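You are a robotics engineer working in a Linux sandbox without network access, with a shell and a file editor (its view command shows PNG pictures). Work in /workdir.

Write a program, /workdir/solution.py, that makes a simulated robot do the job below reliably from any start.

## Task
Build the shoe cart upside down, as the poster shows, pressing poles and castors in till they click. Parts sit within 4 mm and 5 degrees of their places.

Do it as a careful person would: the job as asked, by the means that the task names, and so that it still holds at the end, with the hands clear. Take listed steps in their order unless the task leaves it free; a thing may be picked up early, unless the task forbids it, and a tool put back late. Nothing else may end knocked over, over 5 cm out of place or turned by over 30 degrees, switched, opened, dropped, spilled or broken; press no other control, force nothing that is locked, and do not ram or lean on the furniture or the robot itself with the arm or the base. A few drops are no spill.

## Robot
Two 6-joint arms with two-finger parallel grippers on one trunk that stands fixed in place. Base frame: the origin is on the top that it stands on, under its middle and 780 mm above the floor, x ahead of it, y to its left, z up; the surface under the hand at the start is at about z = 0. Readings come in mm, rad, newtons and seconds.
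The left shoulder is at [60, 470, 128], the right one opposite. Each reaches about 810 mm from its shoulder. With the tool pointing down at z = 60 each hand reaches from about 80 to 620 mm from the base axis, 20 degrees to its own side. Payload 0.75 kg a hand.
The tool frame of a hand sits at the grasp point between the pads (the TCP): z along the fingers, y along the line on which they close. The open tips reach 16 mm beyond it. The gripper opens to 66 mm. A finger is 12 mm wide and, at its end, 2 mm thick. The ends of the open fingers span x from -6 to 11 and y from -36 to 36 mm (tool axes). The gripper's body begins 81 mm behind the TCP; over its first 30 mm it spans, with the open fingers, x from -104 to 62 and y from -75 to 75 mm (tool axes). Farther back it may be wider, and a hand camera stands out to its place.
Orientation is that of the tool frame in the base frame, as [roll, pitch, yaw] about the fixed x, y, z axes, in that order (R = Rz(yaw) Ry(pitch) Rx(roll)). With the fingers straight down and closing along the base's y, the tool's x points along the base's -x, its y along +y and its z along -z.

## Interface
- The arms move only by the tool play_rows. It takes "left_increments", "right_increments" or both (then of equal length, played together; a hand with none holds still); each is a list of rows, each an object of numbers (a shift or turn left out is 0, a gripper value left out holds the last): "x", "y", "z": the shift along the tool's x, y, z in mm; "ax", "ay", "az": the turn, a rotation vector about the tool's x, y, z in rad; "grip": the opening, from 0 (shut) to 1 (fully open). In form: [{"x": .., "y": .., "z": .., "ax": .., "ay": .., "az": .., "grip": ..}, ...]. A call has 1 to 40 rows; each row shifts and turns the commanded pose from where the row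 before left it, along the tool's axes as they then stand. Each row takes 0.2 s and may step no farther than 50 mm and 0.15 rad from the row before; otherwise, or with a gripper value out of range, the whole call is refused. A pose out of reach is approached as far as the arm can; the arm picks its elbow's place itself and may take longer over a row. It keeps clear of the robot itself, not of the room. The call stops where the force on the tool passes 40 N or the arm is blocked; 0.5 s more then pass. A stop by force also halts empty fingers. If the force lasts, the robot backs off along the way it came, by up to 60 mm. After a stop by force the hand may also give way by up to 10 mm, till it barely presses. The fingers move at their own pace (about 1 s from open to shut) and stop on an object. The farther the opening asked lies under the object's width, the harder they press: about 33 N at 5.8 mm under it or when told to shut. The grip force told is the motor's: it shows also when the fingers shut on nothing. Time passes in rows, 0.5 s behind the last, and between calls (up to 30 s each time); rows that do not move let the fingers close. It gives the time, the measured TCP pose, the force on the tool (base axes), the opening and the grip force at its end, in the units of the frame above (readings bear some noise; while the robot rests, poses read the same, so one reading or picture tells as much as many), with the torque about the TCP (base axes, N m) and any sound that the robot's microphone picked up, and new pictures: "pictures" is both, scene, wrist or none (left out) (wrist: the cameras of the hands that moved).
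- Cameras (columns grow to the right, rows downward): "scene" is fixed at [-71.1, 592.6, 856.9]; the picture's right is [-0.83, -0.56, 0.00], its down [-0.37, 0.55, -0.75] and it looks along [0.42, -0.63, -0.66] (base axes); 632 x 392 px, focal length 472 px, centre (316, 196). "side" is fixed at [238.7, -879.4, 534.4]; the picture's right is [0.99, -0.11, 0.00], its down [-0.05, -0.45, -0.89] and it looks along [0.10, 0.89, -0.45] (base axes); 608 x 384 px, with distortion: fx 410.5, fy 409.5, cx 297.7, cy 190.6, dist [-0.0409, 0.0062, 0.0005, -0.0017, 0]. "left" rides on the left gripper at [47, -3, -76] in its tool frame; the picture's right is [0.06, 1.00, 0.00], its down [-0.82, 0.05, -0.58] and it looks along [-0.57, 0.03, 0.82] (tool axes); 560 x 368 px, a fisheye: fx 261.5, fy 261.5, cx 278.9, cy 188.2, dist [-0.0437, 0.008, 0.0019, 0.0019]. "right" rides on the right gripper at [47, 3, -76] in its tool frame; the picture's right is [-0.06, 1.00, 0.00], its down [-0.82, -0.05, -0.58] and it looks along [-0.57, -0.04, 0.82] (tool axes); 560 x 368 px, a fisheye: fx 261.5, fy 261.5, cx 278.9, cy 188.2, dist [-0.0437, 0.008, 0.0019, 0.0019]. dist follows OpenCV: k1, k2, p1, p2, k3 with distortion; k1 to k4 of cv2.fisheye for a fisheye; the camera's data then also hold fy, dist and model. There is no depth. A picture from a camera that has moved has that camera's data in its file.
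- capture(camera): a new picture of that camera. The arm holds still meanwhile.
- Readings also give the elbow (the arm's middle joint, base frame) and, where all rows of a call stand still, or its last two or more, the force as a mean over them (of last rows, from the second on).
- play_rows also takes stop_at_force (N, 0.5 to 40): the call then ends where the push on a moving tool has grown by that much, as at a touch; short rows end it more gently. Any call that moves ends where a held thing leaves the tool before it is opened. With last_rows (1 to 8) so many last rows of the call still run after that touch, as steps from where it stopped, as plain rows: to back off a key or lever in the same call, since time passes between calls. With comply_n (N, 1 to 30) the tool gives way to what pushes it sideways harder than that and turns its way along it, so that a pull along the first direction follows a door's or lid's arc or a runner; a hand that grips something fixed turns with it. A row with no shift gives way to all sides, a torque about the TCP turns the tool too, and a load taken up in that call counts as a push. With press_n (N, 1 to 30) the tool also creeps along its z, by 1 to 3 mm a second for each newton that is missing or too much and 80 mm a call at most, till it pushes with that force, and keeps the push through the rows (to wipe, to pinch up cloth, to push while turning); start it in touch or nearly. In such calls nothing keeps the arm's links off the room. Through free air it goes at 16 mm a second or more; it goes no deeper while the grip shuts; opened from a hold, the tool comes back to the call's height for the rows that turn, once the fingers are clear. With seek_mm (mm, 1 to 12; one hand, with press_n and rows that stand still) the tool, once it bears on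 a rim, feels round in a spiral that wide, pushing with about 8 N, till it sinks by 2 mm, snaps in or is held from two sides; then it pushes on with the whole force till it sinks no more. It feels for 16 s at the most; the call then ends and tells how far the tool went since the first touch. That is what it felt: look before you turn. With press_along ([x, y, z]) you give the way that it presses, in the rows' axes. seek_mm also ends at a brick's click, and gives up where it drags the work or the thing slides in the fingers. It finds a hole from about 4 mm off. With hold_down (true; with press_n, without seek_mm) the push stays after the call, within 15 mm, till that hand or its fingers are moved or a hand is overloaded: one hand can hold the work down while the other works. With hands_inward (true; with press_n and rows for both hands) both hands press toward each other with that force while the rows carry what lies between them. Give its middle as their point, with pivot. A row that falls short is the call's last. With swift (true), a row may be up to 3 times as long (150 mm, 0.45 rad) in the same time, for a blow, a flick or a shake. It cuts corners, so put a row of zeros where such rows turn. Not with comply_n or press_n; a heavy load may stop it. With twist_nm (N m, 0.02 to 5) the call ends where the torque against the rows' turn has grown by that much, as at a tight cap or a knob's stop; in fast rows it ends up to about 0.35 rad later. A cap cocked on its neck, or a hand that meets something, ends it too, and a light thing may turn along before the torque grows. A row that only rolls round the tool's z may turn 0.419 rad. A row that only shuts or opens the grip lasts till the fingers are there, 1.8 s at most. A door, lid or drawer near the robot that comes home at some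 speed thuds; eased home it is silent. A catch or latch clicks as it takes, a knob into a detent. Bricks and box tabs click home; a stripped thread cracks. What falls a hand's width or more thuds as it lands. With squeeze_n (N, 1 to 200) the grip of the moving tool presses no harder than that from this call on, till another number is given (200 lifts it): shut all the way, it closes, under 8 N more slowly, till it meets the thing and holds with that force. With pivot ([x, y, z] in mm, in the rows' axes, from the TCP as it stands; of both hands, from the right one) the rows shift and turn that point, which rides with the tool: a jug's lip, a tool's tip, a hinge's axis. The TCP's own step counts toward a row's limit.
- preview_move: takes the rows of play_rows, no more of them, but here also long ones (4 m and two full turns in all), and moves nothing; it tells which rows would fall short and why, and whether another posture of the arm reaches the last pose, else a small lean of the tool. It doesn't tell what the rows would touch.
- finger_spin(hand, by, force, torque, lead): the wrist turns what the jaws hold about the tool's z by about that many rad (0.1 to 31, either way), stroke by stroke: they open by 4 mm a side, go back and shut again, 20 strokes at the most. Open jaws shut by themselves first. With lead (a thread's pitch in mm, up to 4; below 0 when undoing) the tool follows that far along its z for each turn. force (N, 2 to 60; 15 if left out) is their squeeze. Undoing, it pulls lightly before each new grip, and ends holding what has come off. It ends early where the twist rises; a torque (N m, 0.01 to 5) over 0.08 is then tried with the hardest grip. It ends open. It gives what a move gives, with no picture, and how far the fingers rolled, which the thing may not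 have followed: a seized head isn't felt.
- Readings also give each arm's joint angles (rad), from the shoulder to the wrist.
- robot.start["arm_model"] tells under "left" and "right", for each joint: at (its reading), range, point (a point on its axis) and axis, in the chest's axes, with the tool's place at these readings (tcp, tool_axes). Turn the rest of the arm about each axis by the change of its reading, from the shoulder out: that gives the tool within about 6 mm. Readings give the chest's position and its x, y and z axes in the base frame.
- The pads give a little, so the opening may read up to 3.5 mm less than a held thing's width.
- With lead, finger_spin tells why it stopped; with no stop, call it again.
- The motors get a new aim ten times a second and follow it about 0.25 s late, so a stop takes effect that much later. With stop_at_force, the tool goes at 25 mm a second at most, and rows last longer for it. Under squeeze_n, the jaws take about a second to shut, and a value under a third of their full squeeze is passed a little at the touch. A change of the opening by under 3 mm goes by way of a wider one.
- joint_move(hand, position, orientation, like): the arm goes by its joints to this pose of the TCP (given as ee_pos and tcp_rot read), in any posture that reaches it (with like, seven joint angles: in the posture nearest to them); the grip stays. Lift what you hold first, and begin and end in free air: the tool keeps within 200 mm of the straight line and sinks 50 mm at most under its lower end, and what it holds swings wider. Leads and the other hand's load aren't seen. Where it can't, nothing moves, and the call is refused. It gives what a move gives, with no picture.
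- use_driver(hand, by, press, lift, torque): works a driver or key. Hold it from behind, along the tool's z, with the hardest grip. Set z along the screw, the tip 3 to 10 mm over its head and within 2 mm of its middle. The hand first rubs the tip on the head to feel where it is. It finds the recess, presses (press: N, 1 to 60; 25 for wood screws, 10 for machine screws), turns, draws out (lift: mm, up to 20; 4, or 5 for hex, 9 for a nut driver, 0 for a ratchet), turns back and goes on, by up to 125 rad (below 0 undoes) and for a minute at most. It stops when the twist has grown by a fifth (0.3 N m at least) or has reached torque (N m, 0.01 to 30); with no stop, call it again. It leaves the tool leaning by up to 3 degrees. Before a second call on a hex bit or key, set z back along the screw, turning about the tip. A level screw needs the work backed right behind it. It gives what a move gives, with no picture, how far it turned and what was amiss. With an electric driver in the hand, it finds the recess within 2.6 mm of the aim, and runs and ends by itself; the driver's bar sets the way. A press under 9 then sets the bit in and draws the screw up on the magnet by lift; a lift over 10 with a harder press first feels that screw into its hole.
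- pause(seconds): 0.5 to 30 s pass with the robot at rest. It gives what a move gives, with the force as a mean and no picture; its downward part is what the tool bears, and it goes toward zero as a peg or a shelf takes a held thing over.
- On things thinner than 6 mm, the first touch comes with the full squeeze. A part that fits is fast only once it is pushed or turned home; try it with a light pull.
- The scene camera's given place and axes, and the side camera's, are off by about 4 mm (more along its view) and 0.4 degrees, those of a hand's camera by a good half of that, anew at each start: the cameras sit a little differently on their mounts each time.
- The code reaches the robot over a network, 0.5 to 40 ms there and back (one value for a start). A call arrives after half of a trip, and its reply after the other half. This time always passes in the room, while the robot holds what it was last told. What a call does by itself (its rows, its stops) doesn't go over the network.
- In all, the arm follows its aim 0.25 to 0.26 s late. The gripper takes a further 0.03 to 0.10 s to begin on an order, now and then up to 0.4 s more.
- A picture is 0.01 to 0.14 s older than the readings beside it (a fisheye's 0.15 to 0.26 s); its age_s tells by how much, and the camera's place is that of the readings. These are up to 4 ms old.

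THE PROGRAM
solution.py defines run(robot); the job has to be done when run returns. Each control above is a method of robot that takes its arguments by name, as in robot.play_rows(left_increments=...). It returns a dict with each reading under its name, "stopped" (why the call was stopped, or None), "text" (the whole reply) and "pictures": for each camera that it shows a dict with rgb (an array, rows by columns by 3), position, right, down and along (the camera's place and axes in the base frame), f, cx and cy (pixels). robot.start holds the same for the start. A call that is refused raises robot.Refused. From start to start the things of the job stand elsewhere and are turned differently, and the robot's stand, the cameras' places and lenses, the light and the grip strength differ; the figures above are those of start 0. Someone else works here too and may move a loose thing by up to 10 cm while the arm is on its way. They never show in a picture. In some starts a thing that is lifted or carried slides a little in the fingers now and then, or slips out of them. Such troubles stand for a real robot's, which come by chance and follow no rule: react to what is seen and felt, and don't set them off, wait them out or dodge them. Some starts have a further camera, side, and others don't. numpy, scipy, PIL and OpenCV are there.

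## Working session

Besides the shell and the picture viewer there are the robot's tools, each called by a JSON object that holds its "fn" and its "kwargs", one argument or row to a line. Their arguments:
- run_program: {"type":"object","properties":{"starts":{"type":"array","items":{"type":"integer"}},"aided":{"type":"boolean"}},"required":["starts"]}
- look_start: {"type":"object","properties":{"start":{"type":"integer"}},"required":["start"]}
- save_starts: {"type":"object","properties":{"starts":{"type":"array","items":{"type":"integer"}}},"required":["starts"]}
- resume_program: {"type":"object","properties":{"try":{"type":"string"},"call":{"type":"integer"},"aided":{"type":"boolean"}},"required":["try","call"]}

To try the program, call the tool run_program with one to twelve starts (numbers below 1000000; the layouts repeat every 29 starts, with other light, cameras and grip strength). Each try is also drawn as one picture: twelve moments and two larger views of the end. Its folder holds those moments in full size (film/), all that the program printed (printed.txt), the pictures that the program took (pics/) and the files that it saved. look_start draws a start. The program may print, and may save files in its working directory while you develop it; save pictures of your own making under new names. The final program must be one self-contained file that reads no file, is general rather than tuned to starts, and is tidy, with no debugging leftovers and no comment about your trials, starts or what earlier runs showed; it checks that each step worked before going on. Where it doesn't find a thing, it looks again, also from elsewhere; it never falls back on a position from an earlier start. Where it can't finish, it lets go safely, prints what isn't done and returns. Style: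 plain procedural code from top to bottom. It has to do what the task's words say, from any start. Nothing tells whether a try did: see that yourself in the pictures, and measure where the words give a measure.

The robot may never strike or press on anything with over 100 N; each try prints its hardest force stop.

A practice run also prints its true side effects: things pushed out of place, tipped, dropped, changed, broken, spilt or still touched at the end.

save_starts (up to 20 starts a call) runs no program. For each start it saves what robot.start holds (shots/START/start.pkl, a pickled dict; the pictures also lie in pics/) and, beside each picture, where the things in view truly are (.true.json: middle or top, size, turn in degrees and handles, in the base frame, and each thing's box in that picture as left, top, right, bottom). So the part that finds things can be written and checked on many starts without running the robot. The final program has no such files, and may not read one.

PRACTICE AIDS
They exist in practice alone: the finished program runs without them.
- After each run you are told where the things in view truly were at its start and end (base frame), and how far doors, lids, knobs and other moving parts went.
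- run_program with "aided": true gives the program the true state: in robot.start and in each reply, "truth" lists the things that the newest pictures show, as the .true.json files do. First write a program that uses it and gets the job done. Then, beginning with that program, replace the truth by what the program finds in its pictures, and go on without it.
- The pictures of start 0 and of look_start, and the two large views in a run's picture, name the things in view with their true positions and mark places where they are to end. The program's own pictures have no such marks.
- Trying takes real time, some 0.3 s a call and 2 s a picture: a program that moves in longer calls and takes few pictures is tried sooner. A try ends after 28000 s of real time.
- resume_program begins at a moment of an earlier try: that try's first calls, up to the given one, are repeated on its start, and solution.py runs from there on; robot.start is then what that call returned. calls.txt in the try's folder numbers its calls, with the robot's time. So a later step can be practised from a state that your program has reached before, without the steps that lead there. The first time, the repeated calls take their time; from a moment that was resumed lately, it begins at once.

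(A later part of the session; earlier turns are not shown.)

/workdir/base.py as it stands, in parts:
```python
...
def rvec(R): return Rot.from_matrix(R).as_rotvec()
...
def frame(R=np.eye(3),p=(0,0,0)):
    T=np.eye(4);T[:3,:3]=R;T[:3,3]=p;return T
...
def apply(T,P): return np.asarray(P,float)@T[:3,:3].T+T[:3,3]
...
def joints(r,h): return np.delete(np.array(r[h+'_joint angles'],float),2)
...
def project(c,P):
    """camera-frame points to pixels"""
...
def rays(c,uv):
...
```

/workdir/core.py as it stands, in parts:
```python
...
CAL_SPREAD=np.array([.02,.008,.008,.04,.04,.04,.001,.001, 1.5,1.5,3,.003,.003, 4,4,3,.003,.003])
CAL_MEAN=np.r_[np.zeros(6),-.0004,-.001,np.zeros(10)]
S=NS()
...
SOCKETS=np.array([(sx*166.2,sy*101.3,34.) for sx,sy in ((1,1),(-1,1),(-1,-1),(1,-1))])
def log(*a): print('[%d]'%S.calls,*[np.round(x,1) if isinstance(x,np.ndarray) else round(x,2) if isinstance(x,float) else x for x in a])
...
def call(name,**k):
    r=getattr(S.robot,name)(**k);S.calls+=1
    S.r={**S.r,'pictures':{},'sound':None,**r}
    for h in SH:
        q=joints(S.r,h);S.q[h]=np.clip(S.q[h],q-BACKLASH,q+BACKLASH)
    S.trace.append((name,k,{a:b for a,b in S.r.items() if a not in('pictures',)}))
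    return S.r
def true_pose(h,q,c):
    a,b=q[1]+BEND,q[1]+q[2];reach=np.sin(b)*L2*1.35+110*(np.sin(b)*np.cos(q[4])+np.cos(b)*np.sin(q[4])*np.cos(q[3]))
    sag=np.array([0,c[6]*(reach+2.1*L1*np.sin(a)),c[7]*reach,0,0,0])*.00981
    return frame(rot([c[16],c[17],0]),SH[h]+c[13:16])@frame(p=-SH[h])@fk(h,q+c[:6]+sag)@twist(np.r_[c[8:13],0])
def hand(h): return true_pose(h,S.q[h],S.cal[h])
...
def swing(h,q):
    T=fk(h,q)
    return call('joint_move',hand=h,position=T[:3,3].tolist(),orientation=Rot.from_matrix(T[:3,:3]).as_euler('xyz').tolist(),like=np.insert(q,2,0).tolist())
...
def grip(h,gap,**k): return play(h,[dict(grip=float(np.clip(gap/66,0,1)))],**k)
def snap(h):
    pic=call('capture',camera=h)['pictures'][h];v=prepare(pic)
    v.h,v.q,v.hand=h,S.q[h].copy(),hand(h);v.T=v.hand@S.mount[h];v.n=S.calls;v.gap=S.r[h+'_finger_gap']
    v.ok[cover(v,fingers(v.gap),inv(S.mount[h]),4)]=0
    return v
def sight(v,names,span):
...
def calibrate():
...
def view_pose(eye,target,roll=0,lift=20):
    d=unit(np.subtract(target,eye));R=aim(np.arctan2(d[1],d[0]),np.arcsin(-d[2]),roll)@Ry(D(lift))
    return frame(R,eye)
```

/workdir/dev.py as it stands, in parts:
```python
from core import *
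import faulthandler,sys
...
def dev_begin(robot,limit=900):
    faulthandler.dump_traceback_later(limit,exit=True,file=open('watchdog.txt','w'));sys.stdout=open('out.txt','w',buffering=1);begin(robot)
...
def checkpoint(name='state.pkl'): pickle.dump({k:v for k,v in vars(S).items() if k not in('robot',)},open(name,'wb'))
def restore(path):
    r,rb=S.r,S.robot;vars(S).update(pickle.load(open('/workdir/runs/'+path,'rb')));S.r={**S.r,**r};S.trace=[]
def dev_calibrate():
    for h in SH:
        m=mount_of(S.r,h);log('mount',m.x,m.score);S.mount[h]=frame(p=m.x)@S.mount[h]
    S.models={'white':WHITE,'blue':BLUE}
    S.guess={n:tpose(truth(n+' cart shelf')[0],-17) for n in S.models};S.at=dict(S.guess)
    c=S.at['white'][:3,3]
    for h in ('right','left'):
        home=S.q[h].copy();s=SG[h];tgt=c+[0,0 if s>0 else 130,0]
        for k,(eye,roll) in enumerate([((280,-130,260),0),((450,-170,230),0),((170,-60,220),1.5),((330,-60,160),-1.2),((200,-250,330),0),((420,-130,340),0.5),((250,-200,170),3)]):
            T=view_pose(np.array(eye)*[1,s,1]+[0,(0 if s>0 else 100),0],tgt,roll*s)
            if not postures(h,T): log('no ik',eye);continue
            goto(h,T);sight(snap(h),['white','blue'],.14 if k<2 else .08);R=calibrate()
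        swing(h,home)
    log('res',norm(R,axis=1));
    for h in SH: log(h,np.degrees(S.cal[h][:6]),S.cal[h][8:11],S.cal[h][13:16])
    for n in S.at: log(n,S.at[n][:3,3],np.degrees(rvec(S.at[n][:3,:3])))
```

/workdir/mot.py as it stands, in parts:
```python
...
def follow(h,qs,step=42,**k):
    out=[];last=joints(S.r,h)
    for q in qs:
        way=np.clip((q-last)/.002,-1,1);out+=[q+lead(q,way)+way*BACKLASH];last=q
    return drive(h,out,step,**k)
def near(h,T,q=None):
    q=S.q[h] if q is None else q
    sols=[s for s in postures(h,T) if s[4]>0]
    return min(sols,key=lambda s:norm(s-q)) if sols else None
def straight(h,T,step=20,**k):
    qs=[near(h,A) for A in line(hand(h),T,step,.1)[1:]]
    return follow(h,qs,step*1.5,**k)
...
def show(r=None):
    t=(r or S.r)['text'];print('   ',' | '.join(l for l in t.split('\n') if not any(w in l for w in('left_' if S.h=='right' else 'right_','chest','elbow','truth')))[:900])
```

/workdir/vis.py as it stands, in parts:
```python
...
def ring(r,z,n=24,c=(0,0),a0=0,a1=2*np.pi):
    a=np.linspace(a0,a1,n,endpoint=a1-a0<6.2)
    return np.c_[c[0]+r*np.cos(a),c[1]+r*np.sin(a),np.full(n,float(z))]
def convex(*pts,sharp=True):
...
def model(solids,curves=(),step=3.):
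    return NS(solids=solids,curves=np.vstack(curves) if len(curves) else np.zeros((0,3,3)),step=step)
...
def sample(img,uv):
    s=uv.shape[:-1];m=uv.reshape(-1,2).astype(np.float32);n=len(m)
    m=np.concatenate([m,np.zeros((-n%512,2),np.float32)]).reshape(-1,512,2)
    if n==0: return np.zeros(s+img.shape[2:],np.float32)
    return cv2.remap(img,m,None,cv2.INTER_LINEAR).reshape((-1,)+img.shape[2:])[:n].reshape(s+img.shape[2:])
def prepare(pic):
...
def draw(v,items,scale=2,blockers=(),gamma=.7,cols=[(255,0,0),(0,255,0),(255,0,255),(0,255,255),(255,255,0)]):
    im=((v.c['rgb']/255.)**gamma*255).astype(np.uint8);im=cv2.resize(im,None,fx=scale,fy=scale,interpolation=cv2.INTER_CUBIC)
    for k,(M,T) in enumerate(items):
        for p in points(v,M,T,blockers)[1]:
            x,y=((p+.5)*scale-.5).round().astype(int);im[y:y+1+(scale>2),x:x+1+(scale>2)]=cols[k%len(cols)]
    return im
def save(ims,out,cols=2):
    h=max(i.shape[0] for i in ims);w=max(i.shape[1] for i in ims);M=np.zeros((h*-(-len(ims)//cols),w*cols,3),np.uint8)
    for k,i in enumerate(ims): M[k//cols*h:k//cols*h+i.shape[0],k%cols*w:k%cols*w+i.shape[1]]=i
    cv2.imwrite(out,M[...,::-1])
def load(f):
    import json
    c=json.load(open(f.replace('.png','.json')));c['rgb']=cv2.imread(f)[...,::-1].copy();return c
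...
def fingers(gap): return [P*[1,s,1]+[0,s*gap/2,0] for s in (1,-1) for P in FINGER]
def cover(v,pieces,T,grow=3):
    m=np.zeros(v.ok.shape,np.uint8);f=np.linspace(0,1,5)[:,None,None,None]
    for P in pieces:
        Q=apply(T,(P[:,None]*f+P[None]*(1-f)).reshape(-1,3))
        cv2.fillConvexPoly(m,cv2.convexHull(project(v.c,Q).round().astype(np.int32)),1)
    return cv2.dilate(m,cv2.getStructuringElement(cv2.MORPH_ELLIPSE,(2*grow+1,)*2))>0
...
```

```bash
cd /workdir; cat runs/009_start0/out.txt
```

```text
[28] [  26.9   26.1   96.2   95.3   39.6 -116.6]
[29] [ 0.9  0.1  0.6  0.1  0.2 -0.1]
[32] -0.4,0.0,-2.0/0.5[ 0  2  1 -4 -1  8] 0.0,-0.1,-1.5/0.5[ 0  2  3 10 -1 -3] 0.1,0.1,-1.2/0.3[ 0  2  1  3 -1  1]
[35] -1.1,1.7,1.4/0.4[ 5 -3  4 15 -4 -9] -0.5,1.5,1.6/0.2[ 3 -1 -3 -1 -1  1] -0.3,1.6,1.8/0.2[ 3 -1 -3  1 -1  1]
[38] 0.9,1.0,-0.0/0.4[ 1  3 -4  6 -1  1] -0.1,0.6,-1.2/0.1[ 1  2 -1  1 -1  1] -0.1,0.6,-1.2/0.1[ 1  2 -1  1 -1  0]
[41] 0.8,-2.2,-1.0/0.4[-3 -1  4  1 -2  2] 0.4,-1.3,0.7/0.2[-3 -1  2  2  5 -5] -0.0,-0.7,0.1/0.2[-1 -1  0 -7  1  9]
[44] 0.2,0.5,1.6/0.1[ 1 -1 -4 -7  0  8] -0.1,0.3,1.3/0.6[ 0 -1  0  4  2  8] -0.2,0.1,0.6/0.1[ 0 -1  0 -2  0  5]
[47] -0.7,0.5,1.1/0.2[ 1 -2  0 -1  2  2] -0.8,0.2,-0.2/0.3[ 2 -2  5  8 -3 -2] -0.1,-0.2,1.5/0.2[-1 -2  0  1  4  0]
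[47] [39.4 11.1 72.8 -0.3 34.7 -1. ]
[48] [-0.7 -1.  -3.  -0.3  0.1  0.2]
[51] 0.2,0.3,-0.2/0.2[ 0  0  2  0 -4 -3] -1.0,0.3,-1.2/0.9[  3   0   0 -11   7  -3] -1.0,1.1,-0.4/0.3[ 1  0  0  7  1 -3]
[54] -1.2,1.4,-1.1/0.6[ 1  3 -4 10  9 -4] -0.4,1.3,1.1/0.3[ 1  1 -2  5 -2 -2] -0.7,1.1,0.3/0.3[ 1  1 -2  5  1 -8]
[57] 0.8,1.3,-0.7/0.3[ 3  7 -9 -9  6  9] 0.6,0.3,-2.5/0.4[ 1  4  0 -4  2  5] 0.8,0.6,-1.7/0.4[ 1  4 -1 -4 -1  9]
[60] 0.5,1.0,-1.9/0.2[ 2  5 -2 -4  1  6] -0.7,1.6,-0.1/0.6[ 2  2 -2  6  1  6] 0.5,1.1,1.1/0.4[ 2  2 -2 -4 -6  1]
[63] -0.0,-1.3,-0.2/0.4[-2 -4  7  2 -5  3] 0.2,-1.0,2.5/0.1[-2 -2 -5  2  5 -4] -0.5,-0.1,2.3/0.1[ 0 -2 -5  2  5 -3]
[66] 0.2,1.6,-2.3/0.5[ 1  7 -6  5  7 -4] -0.2,0.6,-1.8/0.3[ 1  3 -1  1  4 -2] 0.2,0.9,-1.7/0.2[ 1  3  1  1 -2 -2]
[66] [ 33.2  -4.8 112.2  -4.7  67.   34.5]
[67] [ 2.3 -2.7 -0.6 -0.1  0.1  0.2]
[70] 1.4,-1.4,-0.6/0.2[-5  1  1 -1 -3 -2] 1.4,-1.4,-0.6/0.2[-5  1  1 -1 -3 -2] 1.0,-0.8,-0.6/0.1[-3  1  1 -1 -3 -2]
[73] 1.2,-1.0,-0.5/0.2[-4  1  0 -1 -3  1] 0.5,-1.4,-0.5/0.2[-4  1  0 -1  1 -2] 1.8,-0.5,-0.4/0.3[-4  1  0 -1 -7 -1]
[76] -0.2,-0.7,-1.3/0.3[-2  2  2  1  0  2] -0.1,-0.5,-1.0/0.2[-2  1  2  2 -1 -1] 0.2,-0.8,-0.8/0.2[-2  1  2  0 -1  0]
[79] -0.2,-0.0,-1.6/0.1[-1  2  4  2 -4 -2] -0.0,-0.4,-0.3/0.2[-2  2 -1  2  2 -5] -0.0,0.9,-1.0/0.2[ 1  2  2  2 -4  1]
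[82] 0.8,0.2,0.5/0.3[-2 -1  0  2 -4 -2] -0.6,-0.7,-0.2/0.4[-2  1  0  2  5  0] -0.2,-0.7,-0.2/0.2[-2  1  0  1  3  0]
[85] -0.2,-1.0,-0.7/0.1[-2 -1  3  0 -1 -1] 0.5,-1.0,-0.4/0.1[-2  0  1 -2 -1 -1] 0.5,-1.0,-0.0/0.6[-2 -1  1 -2 -1 10]
[85] [ 94.   -9.5 104.1 -72.2  71.9  89.9]
[86] [ 1.   1.  -2.1  0.1 -0.2  0.3]
[89] -0.0,0.7,-1.9/0.3[-1  0  7 -2 -8  6] 0.4,-0.2,-0.5/0.3[-1  0  3 -2 -1  7] 0.2,0.5,-0.5/0.2[-1  0  3 -2 -5  2]
[92] -0.0,0.4,-1.5/0.3[ 0  1  6 -5 -4  4] 0.1,-0.2,-0.8/0.6[ 0  1  2 -1  1 12] 0.4,-0.0,0.1/0.3[ 0  1  2 -6  1  4]
[95] -0.6,0.1,-0.9/0.3[ 1 -1  2  3 -2 -3] 0.1,-0.1,0.8/0.3[ 1  2 -3 -2  6  3] -0.3,-0.2,-1.4/0.4[ 1 -1  6 -2 -2 -1]
[98] -0.7,1.1,0.8/0.2[ 2  2 -3 -2  0  2] -0.2,0.6,-0.7/0.2[ 0  2 -1  3 -1 -1] 0.0,0.7,-0.1/0.1[ 0  2 -1 -1 -1 -1]
[101] 0.2,0.6,-0.2/0.2[-1  0  1  0 -5 -1] 0.1,0.1,1.2/0.4[ 0  0 -2 -2  1  5] 0.0,-0.1,0.1/0.1[0 0 0 0 1 1]
[104] -0.2,0.4,0.7/0.5[ 1 -2  4 -7 -4  5] -0.1,-0.9,1.4/0.3[ 2 -2 -1 -3  5  2] -0.1,-0.7,1.2/0.2[ 1 -2  0 -3  3  2]
```

```bash
cd /workdir
cat >> dev.py <<'E'
def keep(v,name=None):
    pickle.dump(dict(c=v.c,T=v.T,hand=v.hand,q=v.q,h=v.h,gap=v.gap,mount=S.mount[v.h],truth=S.r.get('truth')),open('view_%s.pkl'%(name or '%03d'%S.calls),'wb'));return v
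def reload(f):
    d=pickle.load(open(f,'rb'));v=prepare(d['c']);vars(v).update(d);v.ok[cover(v,fingers(v.gap),inv(v.mount),4)]=0;return v
def ortho(v,z,x0,x1,y0,y1,s=1.):
    X,Y=np.meshgrid(np.arange(x0,x1,s),np.arange(y1,y0,-s));P=apply(inv(v.T),np.dstack([X,Y,np.full_like(X,z,float)]))
    uv=project(v.c,P);im=sample(v.c['rgb'].astype(np.float32),uv)*(sample(v.ok,uv)[...,None]*.8+.2);im=((im/255)**.7*255).astype(np.uint8)
    for x in range(int(np.ceil(x0/50))*50,int(x1),50):
        for y in range(int(np.ceil(y0/50))*50,int(y1),50):
            p=(int((x-x0)/s),int((y1-y)/s));cv2.drawMarker(im,p,(255,0,0),0,5)
            if x%100==0 and y%100==0: cv2.putText(im,'%d,%d'%(x,y),p,0,.35,(255,255,0))
    return im
def anchor(names=('white','blue')):
    """dev: recalibrate with the shelves pinned to the truth"""
    import core
    spread=np.r_[CAL_SPREAD,CAL_SPREAD]
    def misfit(x):
        cal={h:CAL_MEAN+(x*spread)[18*i:18*i+18] for i,h in enumerate(SH)};out=[x]
        for h,q,n,Z,L in S.sights:
            E=inv(true_pose(h,q,cal[h])@S.mount[h])@S.guess[n]@inv(Z);e=L@np.r_[E[:3,3],rvec(E[:3,:3])];out.append(e/(1+e@e/30)**.35)
        return np.concatenate(out)
    x=least_squares(misfit,S.x[:36],max_nfev=10).x*spread;S.cal={h:CAL_MEAN+x[18*i:18*i+18] for i,h in enumerate(SH)};S.at.update(S.guess)
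E
cat > solution.py <<'E'
import sys;sys.path.insert(0,'/workdir')
from dev import *
from mot import *
def run(robot):
    dev_begin(robot,500);restore('008_start0/state.pkl');anchor()
    h=S.h='right';S.cmd={}
    for a in SH: S.cmd[a]=joints(S.r,a);swing(a,S.cmd[a])
    for p in [(230,-330,130),(330,-330,130),(430,-330,130),(250,-200,140),(420,-200,140),(250,-280,280),(400,-280,280)]:
        T=frame(aim(D(0),D(100)),p);q=near(h,T)
        if q is None: log('no',p);continue
        follow(h,[q]);keep(snap(h))
    # the left hand looks at the right hand
    follow(h,[near(h,frame(aim(D(0),D(90)),(350,-150,250)))])
    for eye in [(350,100,350),(150,50,330),(520,80,330)]:
        T=view_pose(eye,(350,-150,380),0,10);q=near('left',T)
        if q is None: log('no',eye);continue
        follow('left',[q]);keep(snap('left'));log(hand('right'));pickle.dump((hand('right'),S.q['right']),open('right.pkl','wb'))
    follow(h,[near(h,frame(aim(D(0),D(90))@Rz(D(90)),(350,-150,250)))]);pickle.dump((hand('right'),S.q['right']),open('right2.pkl','wb'))
    for eye in [(350,130,350)]:
        T=view_pose(eye,(350,-150,380),0,10);q=near('left',T)
        follow('left',[q]);keep(snap('left'))
    for eye in [(300,300,400),(400,200,400)]:
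        T=view_pose(eye,(750,100,650),0,0);q=near('left',T)
        if q is None: log('no',eye);continue
        follow('left',[q]);keep(snap('left'))
E
```

```text
(no output)
```

{"fn": "resume_program", "kwargs": {
  "try": "008_start0",
  "call": 26,
  "aided": true
}}

```text
start 0: the program ran to its end; ended at 96 s after 28 calls; force stops 0; side effects: none; picture: runs/010_start0/film.png
truly, at the start (base frame, mm): white cart shelf middle [385.0, 5.0, 17.0], turned 0.0 degrees; blue cart shelf middle [385.0, 270.0, 17.0], turned 0.0 degrees; castor sleeve middle [315.0, -223.0, 25.0], turned 162.0 degrees; castor sleeve middle [177.0, -271.0, 11.0], turned 90.0 degrees; castor sleeve middle [597.0, -322.0, 11.0], turned 113.0 degrees; castor sleeve middle [576.0, -291.0, 11.0], turned 171.0 degrees; cart pole middle [385.0, -273.0, 28.0], turned -90.0 degrees; castor middle [269.0, -173.0, 35.0], turned -90.0 degrees; cart pole middle [385.0, -313.0, 28.0], turned -90.0 degrees; castor middle [189.0, -200.0, 21.0], turned 178.0 degrees; cart pole middle [385.0, -353.0, 28.0], turned -90.0 degrees; castor middle [591.0, -206.0, 8.0], turned 172.0 degrees; cart pole middle [385.0, -393.0, 28.0], turned -90.0 degrees; castor middle [442.0, -174.0, 33.0], turned 19.0 degrees; lid of the brown polish middle [280.0, -480.0, 16.0], turned -80.0 degrees; sponge middle [290.0, 500.0, 16.0]
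truly, at the end (base frame, mm): white cart shelf middle [385.0, 5.0, 17.0], turned 0.0 degrees; blue cart shelf middle [385.0, 270.0, 17.0], turned 0.0 degrees; castor sleeve middle [315.0, -223.0, 25.0], turned 162.0 degrees; castor sleeve middle [177.0, -271.0, 11.0], turned 90.0 degrees; castor sleeve middle [597.0, -322.0, 11.0], turned 113.0 degrees; castor sleeve middle [576.0, -291.0, 11.0], turned 171.0 degrees; cart pole middle [385.0, -273.0, 28.0], turned -90.0 degrees; castor middle [269.0, -173.0, 35.0], turned -90.0 degrees; cart pole middle [385.0, -313.0, 28.0], turned -90.0 degrees; castor middle [189.0, -200.0, 21.0], turned 178.0 degrees; cart pole middle [385.0, -353.0, 28.0], turned -90.0 degrees; castor middle [591.0, -206.0, 8.0], turned 172.0 degrees; cart pole middle [385.0, -393.0, 28.0], turned -90.0 degrees; castor middle [442.0, -174.0, 33.0], turned 19.0 degrees; first cart wheel pair middle [271.0, -173.0, 59.0], turned to -0.0 degrees (shut 0.0, open 360.0); fourth cart wheel pair middle [437.0, -158.0, 50.0], turned to -1.2 degrees (shut 0.0, open 360.0)
truly, parts that move: second cart wheel pair turns from 0 (shut) to 360 (open) degrees: 0.8 at the start, 0.8 to 0.8 on the way, 0.8 at the end; first cart wheel pair turns from 0 (shut) to 360 (open) degrees: -0 at the start, -0 to -0 on the way, -0 at the end; fourth cart wheel pair turns from 0 (shut) to 360 (open) degrees: -1.2 at the start, -1.2 to -1.2 on the way, -1.2 at the end
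```

```bash
cd /workdir; cat runs/010_start0/out.txt; ls runs/010_start0; cat > t8.py <<'E'
from dev import *
import glob
V=[reload(f) for f in sorted(glob.glob('runs/010_start0/view_*.pkl'))]
save([ortho(v,26,150,650,-480,-100,.7) for v in [V[0],V[2],V[4],V[5]]],'v/a.png')
save([draw(v,[],1) for v in V[7:]],'v/b.png',2)
E
python t8.py
```

```text
[45] [[  -1.     0.    -0.   349.6]
 [   0.     1.    -0.  -147.8]
 [   0.    -0.    -1.   247.2]
 [   0.     0.     0.     1. ]]
[47] [[  -1.     0.    -0.   350.4]
 [   0.     1.    -0.  -146.9]
 [   0.    -0.    -1.   245.5]
 [   0.     0.     0.     1. ]]
[47] no (520, 80, 330)
calls.txt
film
film.png
out.txt
pics
printed.txt
right.pkl
right2.pkl
solution.py
view_030.pkl
view_032.pkl
view_034.pkl
view_036.pkl
view_038.pkl
view_040.pkl
view_042.pkl
view_045.pkl
view_047.pkl
view_050.pkl
view_052.pkl
view_054.pkl
watchdog.txt
```

View /workdir/v/a.png

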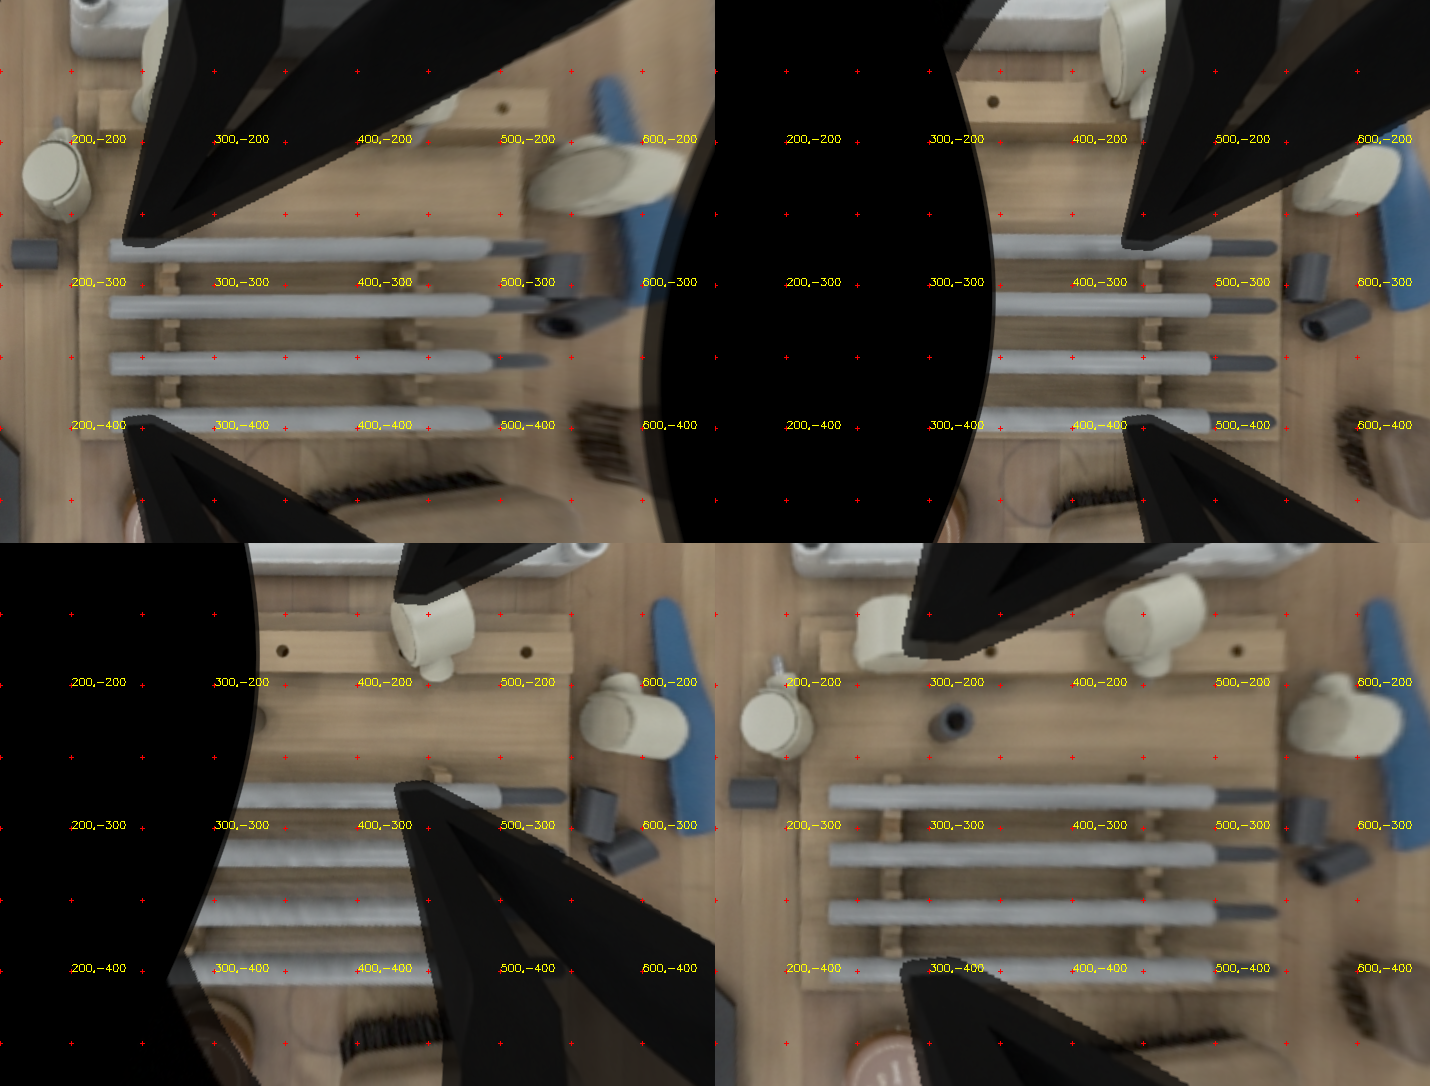

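View /workdir/v/b.png

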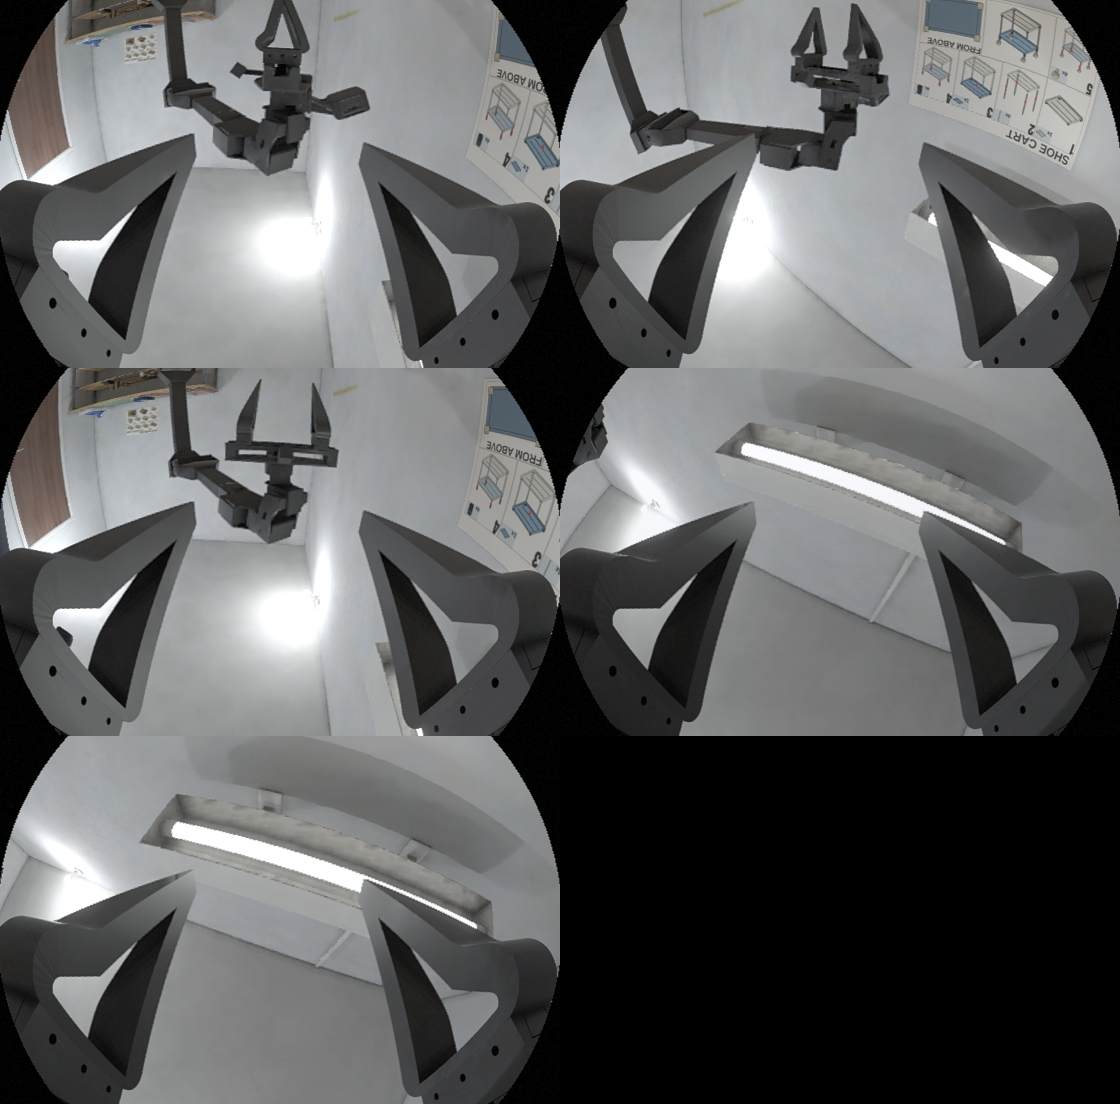

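```bash
cd /workdir; cat > t8.py <<'E'
from dev import *
import glob
V=[reload(f) for f in sorted(glob.glob('runs/010_start0/view_*.pkl'))]
def plane(v,T,ax,rng=(-330,160,-330,40),s=.6):
    X,Z=np.meshgrid(np.arange(rng[0],rng[1],s),np.arange(rng[2],rng[3],s));P=np.dstack([X,0*X,Z] if ax==0 else [0*X,X,Z])
    im=sample(v.c['rgb'].astype(np.float32),project(v.c,apply(inv(v.T)@T,P)));im=((im/255)**.55*255).astype(np.uint8)
    for x in range(-300,rng[1],25):
        for z in range(-325,40,25):
            p=(int((x-rng[0])/s),int((z-rng[2])/s));cv2.drawMarker(im,p,(255,0,0),0,3)
            if x%100==0 and z%100==0: cv2.putText(im,'%d,%d'%(x,z),p,0,.4,(255,255,0))
    return im
A,q=pickle.load(open('runs/010_start0/right.pkl','rb'));B,q2=pickle.load(open('runs/010_start0/right2.pkl','rb'))
save([plane(V[7],A,0,(-200,200,-330,40)),plane(V[9],B,1,(-200,200,-330,40))],'v/a.png')
def tri(obs):
    M=np.zeros((3,3));b=np.zeros(3)
    for v,uv in obs:
        d=v.T[:3,:3]@rays(v.c,uv);P=np.eye(3)-np.outer(d,d);M+=P;b+=P@v.T[:3,3]
    return np.linalg.solve(M,b).round()
for a,b in [((155,83),(139,107)),((188,55),(178,58)),((462,152),(493,167)),((266,65),(270,62))]: print(tri([(V[10],a),(V[11],b)]))
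print(V[7].T[:3,3],V[9].T[:3,3])
E
python t8.py
```

```text
[ 577. -148.  699.]
[ 695. -120.  676.]
[637. 538. 615.]
[766.  68. 706.]
[347.70441903 177.75066852 305.91856949] [348.93560228 208.85177072 305.45138261]
```

View /workdir/v/a.png

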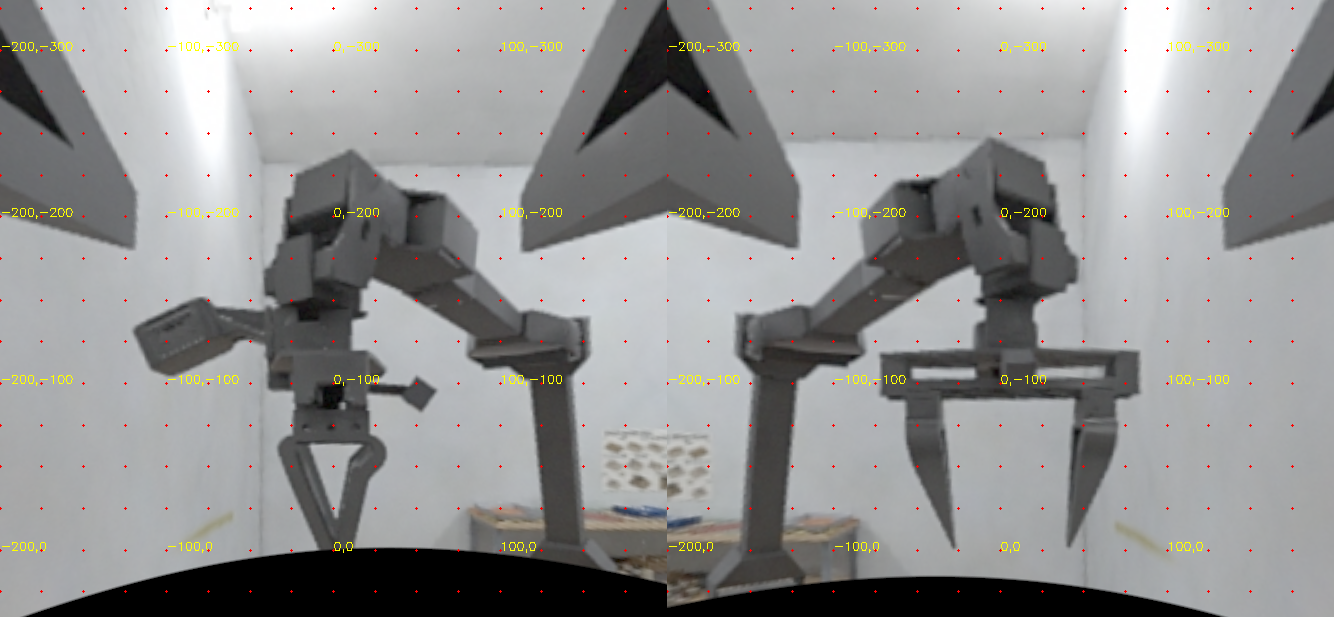

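```bash
cd /workdir; cat runs/010_start0/calls.txt | cut -c1-150 | tail -32; python - <<'E'
import pickle,glob,numpy as np
for f in sorted(glob.glob('runs/010_start0/view_*.pkl')):
    d=pickle.load(open(f,'rb'));print(f[-7:],d['c']['age_s'],np.degrees(d['q']).round())
S=pickle.load(open('runs/008_start0/state.pkl','rb'))
for s in S['sights']: print(s[0],np.degrees(s[1]).round(),s[2])
E
```

```text
23 43.7 s capture
24 47.1 s joint_move
25 47.1 s capture
26 50.6 s joint_move
27 52.1 s joint_move
28 52.8 s joint_move
29 54.6 s play_rows
30 54.6 s capture
31 55.8 s play_rows
32 55.8 s capture
33 57.1 s play_rows
34 57.2 s capture
35 58.9 s play_rows
36 59.0 s capture
37 60.5 s play_rows
38 60.6 s capture
39 62.5 s play_rows
40 62.6 s capture
41 64.0 s play_rows
42 64.0 s capture
43 65.4 s play_rows
44 70.9 s play_rows
45 71.0 s capture
46 77.6 s play_rows
47 77.6 s capture
48 80.8 s play_rows
49 87.5 s play_rows
50 87.6 s capture
51 94.8 s play_rows
52 94.8 s capture
53 96.4 s play_rows
54 96.4 s capture
030.pkl 0.174 [ 36. -18. 127.   4.  78.  34.]
032.pkl 0.191 [ 26.  -2. 111.   3.  79.  25.]
034.pkl 0.175 [20. 15. 89.  2. 84. 20.]
036.pkl 0.204 [ 51.   1. 106.   6.  79.  50.]
038.pkl 0.177 [35. 24. 73.  4. 90. 35.]
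040.pkl 0.183 [ 42. -12.  93.   5. 105.  44.]
042.pkl 0.19 [ 28.  13.  62.   3. 112.  30.]
045.pkl 0.21 [  33.   -4.  108.   91.   57. -105.]
047.pkl 0.215 [ 104.  -10.  121. -107.   57.  114.]
050.pkl 0.195 [  28.   -6.  111.   88.   61. -104.]
052.pkl 0.219 [  57.  -44.  150. -148.   49.  140.]
054.pkl 0.202 [  54.   -6.  126. -153.   70.  147.]
right [57.  0. 86. -1. 82.  6.] white
right [57.  0. 86. -1. 82.  6.] blue
right [ 31.  25.  58.  18.  93. -77.] white
right [ 31.  25.  58.  18.  93. -77.] blue
right [ 89.  -6. 113. 134. -49.  -8.] white
right [ 89.  -6. 113. 134. -49.  -8.] blue
right [ 67.  17.  85. 152. -68. 140.] white
right [ 67.  17.  85. 152. -68. 140.] blue
right [ 61. -30. 102.  -4.  84.   7.] white
right [ 61. -30. 102.  -4.  84.   7.] blue
right [ 50. -28. 159. 155.  27.  10.] white
right [ 50. -28. 159. 155.  27.  10.] blue
left [ 48. -12.  97.  -1.  86.   6.] white
left [ 48. -12.  97.  -1.  86.   6.] blue
left [ 23.  16.  70.  10.  93. -93.] white
left [ 23.  16.  70.  10.  93. -93.] blue
left [ 95. -21. 126. 129. -62.   2.] white
left [ 95. -21. 126. 129. -62.   2.] blue
left [ 62.  10.  93. 153. -81. 154.] white
left [ 62.  10.  93. 153. -81. 154.] blue
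left [ 40. -41. 107.   1.  92. -11.] white
left [ 40. -41. 107.   1.  92. -11.] blue
left [ 16. -50. 166.  88.  35.  63.] white
left [ 16. -50. 166.  88.  35.  63.] blue
```

```bash
cd /workdir
python - <<'E'
s=open('/workdir/core.py').read()
s=s.replace("""    pic=call('capture',camera=h)""","""    call('pause',seconds=.5);pic=call('capture',camera=h)""")
open('/workdir/core.py','w').write(s)
s=open('/workdir/dev.py').read()
s=s.replace("from core import *","from mot import *")
a=s.index("    for h in ('right','left'):\n        home");b=s.index("    log('res'")
s=s[:a]+"""    S.cmd={}
    for a in SH: S.cmd[a]=joints(S.r,a);swing(a,S.cmd[a])
    for h in ('right','left'):
        home=S.q[h].copy();s=SG[h];tgt=c+[0,0 if s>0 else 130,0]
        for k,(eye,roll) in enumerate([((280,-130,260),0),((450,-170,230),0),((170,-60,220),0),((330,-60,160),-1.2),((200,-250,330),0),((420,-130,340),0.5),((520,-170,150),0),((150,-130,150),0)]):
            T=view_pose(np.array(eye)*[1,s,1]+[0,(0 if s>0 else 100),0],tgt,roll*s);q=near(h,T)
            if q is None or q[4]<.3: log('no ik',eye);continue
            log(np.degrees(q));follow(h,[q]);sight(keep(snap(h)),['white','blue'],.14 if k<2 else .08);R=calibrate()
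        follow(h,[home])
"""+s[b:]
open('/workdir/dev.py','w').write(s)
E
cat > solution.py <<'E'
import sys;sys.path.insert(0,'/workdir')
from dev import *
def run(robot):
    dev_begin(robot,500);dev_calibrate();anchor()
    for h in SH: log(h,np.degrees(S.cal[h][:6]),S.cal[h][8:11],S.cal[h][13:16])
    checkpoint();log('checkpoint')
E
```

```text
(no output)
```

{"fn": "run_program", "kwargs": {
  "starts": [0],
  "aided": true
}}

```text
start 0: the program ran to its end; ended at 74 s after 43 calls; force stops 0; side effects: none; picture: runs/011_start0/film.png
truly, at the start (base frame, mm): white cart shelf middle [385.0, 5.0, 17.0], turned 0.0 degrees; blue cart shelf middle [385.0, 270.0, 17.0], turned 0.0 degrees; castor sleeve middle [315.0, -223.0, 25.0], turned 162.0 degrees; castor sleeve middle [177.0, -271.0, 11.0], turned 90.0 degrees; castor sleeve middle [597.0, -322.0, 11.0], turned 113.0 degrees; castor sleeve middle [576.0, -291.0, 11.0], turned 171.0 degrees; cart pole middle [385.0, -273.0, 28.0], turned -90.0 degrees; castor middle [269.0, -173.0, 35.0], turned -90.0 degrees; cart pole middle [385.0, -313.0, 28.0], turned -90.0 degrees; castor middle [189.0, -200.0, 21.0], turned 178.0 degrees; cart pole middle [385.0, -353.0, 28.0], turned -90.0 degrees; castor middle [591.0, -206.0, 8.0], turned 172.0 degrees; cart pole middle [385.0, -393.0, 28.0], turned -90.0 degrees; castor middle [442.0, -174.0, 33.0], turned 19.0 degrees; lid of the brown polish middle [280.0, -480.0, 16.0], turned -80.0 degrees; sponge middle [290.0, 500.0, 16.0]
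truly, at the end (base frame, mm): white cart shelf middle [385.0, 5.0, 17.0], turned 0.0 degrees; blue cart shelf middle [385.0, 270.0, 17.0], turned 0.0 degrees; castor sleeve middle [315.0, -223.0, 25.0], turned 162.0 degrees; castor sleeve middle [177.0, -271.0, 11.0], turned 90.0 degrees; castor sleeve middle [597.0, -322.0, 11.0], turned 113.0 degrees; castor sleeve middle [576.0, -291.0, 11.0], turned 171.0 degrees; cart pole middle [385.0, -273.0, 28.0], turned -90.0 degrees; castor middle [269.0, -173.0, 35.0], turned -90.0 degrees; cart pole middle [385.0, -313.0, 28.0], turned -90.0 degrees; castor middle [189.0, -200.0, 21.0], turned 178.0 degrees; cart pole middle [385.0, -353.0, 28.0], turned -90.0 degrees; castor middle [591.0, -206.0, 8.0], turned 172.0 degrees; cart pole middle [385.0, -393.0, 28.0], turned -90.0 degrees; castor middle [442.0, -174.0, 33.0], turned 19.0 degrees; sponge middle [290.0, 500.0, 16.0]; lid of the brown polish middle [280.0, -480.0, 16.0], turned -80.0 degrees
truly, parts that move: first cart wheel pair turns from 0 (shut) to 360 (open) degrees: -0 at the start, -0 to -0 on the way, -0 at the end; fourth cart wheel pair turns from 0 (shut) to 360 (open) degrees: -1.2 at the start, -1.2 to -1.2 on the way, -1.2 at the end; second cart wheel pair turns from 0 (shut) to 360 (open) degrees: 0.8 at the start, 0.8 to 0.8 on the way, 0.8 at the end; spray bottle trigger turns from 0 (shut) to 20 (open) degrees: -0 at the start, -0 to -0 on the way, -0 at the end
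```

```bash
cd /workdir; cat runs/011_start0/out.txt
```

```text
[0] mount [0.9 0.6 0.5] 0.5
[0] mount [-2.4 -0.5 -0.9] 0.43
[2] [57.7  0.2 85.1 -1.3 81.8  5.6]
[5] sight right white 0.68 [129.4 189.7] [11.3 -1.7 -0. ] [-1.9 -2.3  0. ]
[5] sight right blue 0.79 [67.3 85.4] [11.3 -1.7 -0. ] [-1.9 -2.3  0. ]
[5] [ 30.   24.8  57.   18.3  93.8 -77.3]
[8] sight right white 0.73 [142.8 196.9] [ 0.6  1.4 -0.1] [ 1.   0.1 -0.2]
[8] sight right blue 0.81 [ 83.2 102.3] [ 0.6  1.4 -0.1] [ 1.   0.1 -0.2]
[8] [ 86.1   5.2  88.9 -25.6  76.3  73. ]
[11] sight right white 0.76 [178.8 236.4] [-7.9  6.1 -2.4] [0.7 1.2 0.3]
[11] sight right blue 0.73 [ 88.3 120.4] [-7.9  6.1 -2.4] [0.7 1.2 0.3]
[11] [ 66.6  16.6  85.3 -27.5  64.6 -39. ]
[14] sight right white 0.8 [160.5 200.9] [ 1.   1.2 -2.5] [-0.5 -0.3  0.1]
[14] sight right blue 0.8 [109.7 136.5] [ 1.   1.2 -2.5] [-0.5 -0.3  0.1]
[14] [ 60.  -31.5 102.6  -3.9  83.9   6.1]
[17] sight right white 0.72 [ 97.7 136. ] [-1.  -2.5 -0.8] [-0.4  0.5 -1. ]
[17] sight right blue 0.76 [52.1 68.8] [-1.  -2.5 -0.8] [-0.4  0.5 -1. ]
[17] no ik (420, -130, 340)
[17] no ik (520, -170, 150)
[17] [ 96.1 -10.5 126.8 -48.6  53.2  91.7]
[20] sight right white 0.68 [124.5 181.9] [-1.4  0.5  1.4] [-0.2  0.   0.3]
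[20] sight right blue 0.59 [52.5 88.9] [-1.4  0.5  1.4] [-0.2  0.   0.3]
[21] [ 48.  -11.8  97.6  -0.9  86.    5.9]
[24] sight left white 0.73 [136.4 185.9] [-8.2  0.7 -0.6] [-3.6  1.7  3.8]
[24] sight left blue 0.83 [151.5 182.7] [-8.2  0.7 -0.6] [-3.6  1.7  3.8]
[24] [ 22.4  15.5  69.5  10.   93.5 -94.3]
[27] sight left white 0.72 [108.4 150.3] [-2.3  2.1  6.4] [ 1.6  0.4 -0.8]
[27] sight left blue 0.83 [128.8 155.2] [-2.3  2.1  6.4] [ 1.6  0.4 -0.8]
[27] [ 87.5 -10.4 106.6 -28.6  77.1  82.2]
[30] sight left white 0.66 [130.6 197.9] [-0.4 -0.7  2.8] [0.3 0.4 0.3]
[30] sight left blue 0.77 [160.9 208.6] [-0.4 -0.7  2.8] [0.3 0.4 0.3]
[30] [ 61.8  10.4  93.2 -27.   75.7 -25.2]
[33] sight left white 0.73 [103.5 141.7] [-0.9  1.5 -1.4] [ 0.1  0.5 -0.3]
[33] sight left blue 0.79 [135.3 171.5] [-0.9  1.5 -1.4] [ 0.1  0.5 -0.3]
[33] [ 38.8 -42.7 107.6   0.3  92.2 -11.5]
[36] sight left white 0.71 [ 91. 129.] [1.8 1.5 1.5] [ 0.4 -0.3  0.8]
[36] sight left blue 0.83 [129.1 155.6] [1.8 1.5 1.5] [ 0.4 -0.3  0.8]
[36] no ik (420, -130, 340)
[36] [  14.9   42.3   45.7   24.   105.1 -117.3]
[39] sight left white 0.64 [108.2 169.4] [0.8 2.2 1.6] [ 0.5  0.1 -0.5]
[39] sight left blue 0.8 [126.5 158. ] [0.8 2.2 1.6] [ 0.5  0.1 -0.5]
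[39] [100.8 -26.2 139.9 -47.4  61.2  95.7]
[42] sight left white 0.67 [117.3 174.3] [-0.5  0.2  0.4] [0.1 0.2 0.1]
[42] sight left blue 0.74 [148.5 201.2] [-0.5  0.2  0.4] [0.1 0.2 0.1]
[43] res [2.4 1.3 1.  1.3 1.  1.1 1.6 1.3 1.5 1.4 0.7 1.5 1.5 1.3 1.1 1.1 1.4 0.6 0.9 1.2 1.3 1.6 1.1 0.7 0.6 0.5]
[43] left [-1.6  0.3  0.   4.   2.7  0.4] [-1.1  0.3 -0.3] [3.3 2.  0.2]
[43] right [-0.5  0.1  0.1  1.7  1.3 -1.2] [-0.1  0.3  1.5] [ 0.8 -1.4 -0.7]
[43] white [380.8   4.2   0.8] [-0.1  0.3  0.1]
[43] blue [379.9 269.3   1. ] [0.3 0.3 0.2]
[43] left [-1.7  0.2  0.   3.9  2.6  0.2] [-1.   1.   0.5] [ 6.4  2.4 -1.4]
[43] right [-0.8  0.1  0.1  1.6  1.2 -1.4] [-0.1 -0.2  1.9] [ 1.8  0.6 -1.3]
[43] checkpoint
```

```bash
cd /workdir
cat >> dev.py <<'E'
POLE=model([convex(ring(8,0,20),ring(8,260,20)),convex(ring(5.5,260,16),ring(5.5,302,16),ring(3.5,308,16))],step=4.)
def tell(*names):
    call('capture',camera='scene')
    for t in S.r['truth']:
        if any(n in t['name'] for n in names): print('     ',{k:v for k,v in t.items() if k not in('box','size','handles')})
def quality(h,q):
    if q is None: return -9
    return min((q-LO).min()*2,(HI-q).min()*2,q[4]-.1,(q[2]-.15))
E
cat > solution.py <<'E'
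import sys;sys.path.insert(0,'/workdir')
from dev import *
def run(robot):
    dev_begin(robot,500);restore('011_start0/state.pkl');h=S.h='right'
    P=frame(Ry(D(90)),(231,-273,28));G=frame(aim(0,D(20)),(-4,0,65))
    T=P@G;up=frame(p=(0,0,60))
    follow(h,[near(h,up@T)]);grip(h,32);keep(snap(h))
    straight(h,frame(p=(0,0,20))@T);straight(h,T,8);log(err(h,T));keep(snap(h))
    grip(h,0);show();keep(snap(h));log(err(h,T))
    straight(h,frame(p=(0,0,120))@T);show();keep(snap(h));tell('pole')
    sock=apply(S.at['white'],SOCKETS[2])
    for az in range(-30,150,15):
        q=near(h,frame(Rz(D(az)),sock)@G);print(az,None if q is None else np.degrees(q).round(),quality(h,q))
    T=frame(Rz(D(20)),sock)@G
    follow(h,[near(h,frame(p=(0,-100,150))@T),near(h,frame(p=(0,0,40))@T)]);straight(h,frame(p=(0,0,15))@T,8);log(err(h,T));keep(snap(h));tell('pole')
    S.G,S.T=G,T;checkpoint();log('checkpoint')
E
```

```text
(no output)
```

{"fn": "resume_program", "kwargs": {
  "try": "011_start0",
  "call": 43,
  "aided": true
}}

```text
start 0: the program ran to its end; ended at 94 s after 20 calls; force stops 0; side effects: kit pole is still touched; picture: runs/012_start0/film.png
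truly, at the start (base frame, mm): white cart shelf middle [385.0, 5.0, 17.0], turned 0.0 degrees; blue cart shelf middle [385.0, 270.0, 17.0], turned 0.0 degrees; castor sleeve middle [315.0, -223.0, 25.0], turned 162.0 degrees; castor sleeve middle [177.0, -271.0, 11.0], turned 90.0 degrees; castor sleeve middle [597.0, -322.0, 11.0], turned 113.0 degrees; castor sleeve middle [576.0, -291.0, 11.0], turned 171.0 degrees; cart pole middle [385.0, -273.0, 28.0], turned -90.0 degrees; castor middle [269.0, -173.0, 35.0], turned -90.0 degrees; cart pole middle [385.0, -313.0, 28.0], turned -90.0 degrees; castor middle [189.0, -200.0, 21.0], turned 178.0 degrees; cart pole middle [385.0, -353.0, 28.0], turned -90.0 degrees; castor middle [591.0, -206.0, 8.0], turned 172.0 degrees; cart pole middle [385.0, -393.0, 28.0], turned -90.0 degrees; castor middle [442.0, -174.0, 33.0], turned 19.0 degrees; lid of the brown polish middle [280.0, -480.0, 16.0], turned -80.0 degrees; sponge middle [290.0, 500.0, 16.0]
truly, at the end (base frame, mm): white cart shelf middle [385.0, 5.0, 17.0], turned 0.0 degrees; blue cart shelf middle [385.0, 270.0, 17.0], turned 0.0 degrees; castor sleeve middle [314.0, -223.0, 25.0], turned 162.0 degrees; castor sleeve middle [177.0, -271.0, 11.0], turned 90.0 degrees; castor sleeve middle [597.0, -322.0, 11.0], turned 113.0 degrees; castor sleeve middle [576.0, -291.0, 11.0], turned 171.0 degrees; cart pole middle [223.0, -96.0, 201.0], turned -69.0 degrees; castor middle [269.0, -173.0, 35.0], turned -90.0 degrees; cart pole middle [384.0, -313.0, 28.0], turned -90.0 degrees; castor middle [188.0, -201.0, 21.0], turned 178.0 degrees; cart pole middle [384.0, -353.0, 28.0], turned -90.0 degrees; castor middle [591.0, -206.0, 8.0], turned 172.0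 degrees; cart pole middle [384.0, -393.0, 28.0], turned -90.0 degrees; castor middle [442.0, -174.0, 33.0], turned 19.0 degrees; first cart wheel pair middle [271.0, -173.0, 59.0], turned to -0.0 degrees (shut 0.0, open 360.0); second cart wheel pair middle [193.0, -223.0, 22.0], turned to 0.7 degrees (shut 0.0, open 360.0)
truly, parts that move: first cart wheel pair turns from 0 (shut) to 360 (open) degrees: -0 at the start, -0 to -0 on the way, -0 at the end; fourth cart wheel pair turns from 0 (shut) to 360 (open) degrees: -1.2 at the start, -1.2 to -1.2 on the way, -1.2 at the end; second cart wheel pair turns from 0 (shut) to 360 (open) degrees: 0.8 at the start, 0.7 to 0.8 on the way, 0.7 at the end; spray bottle trigger turns from 0 (shut) to 20 (open) degrees: -0 at the start, -0 to -0 on the way, -0 at the end
```

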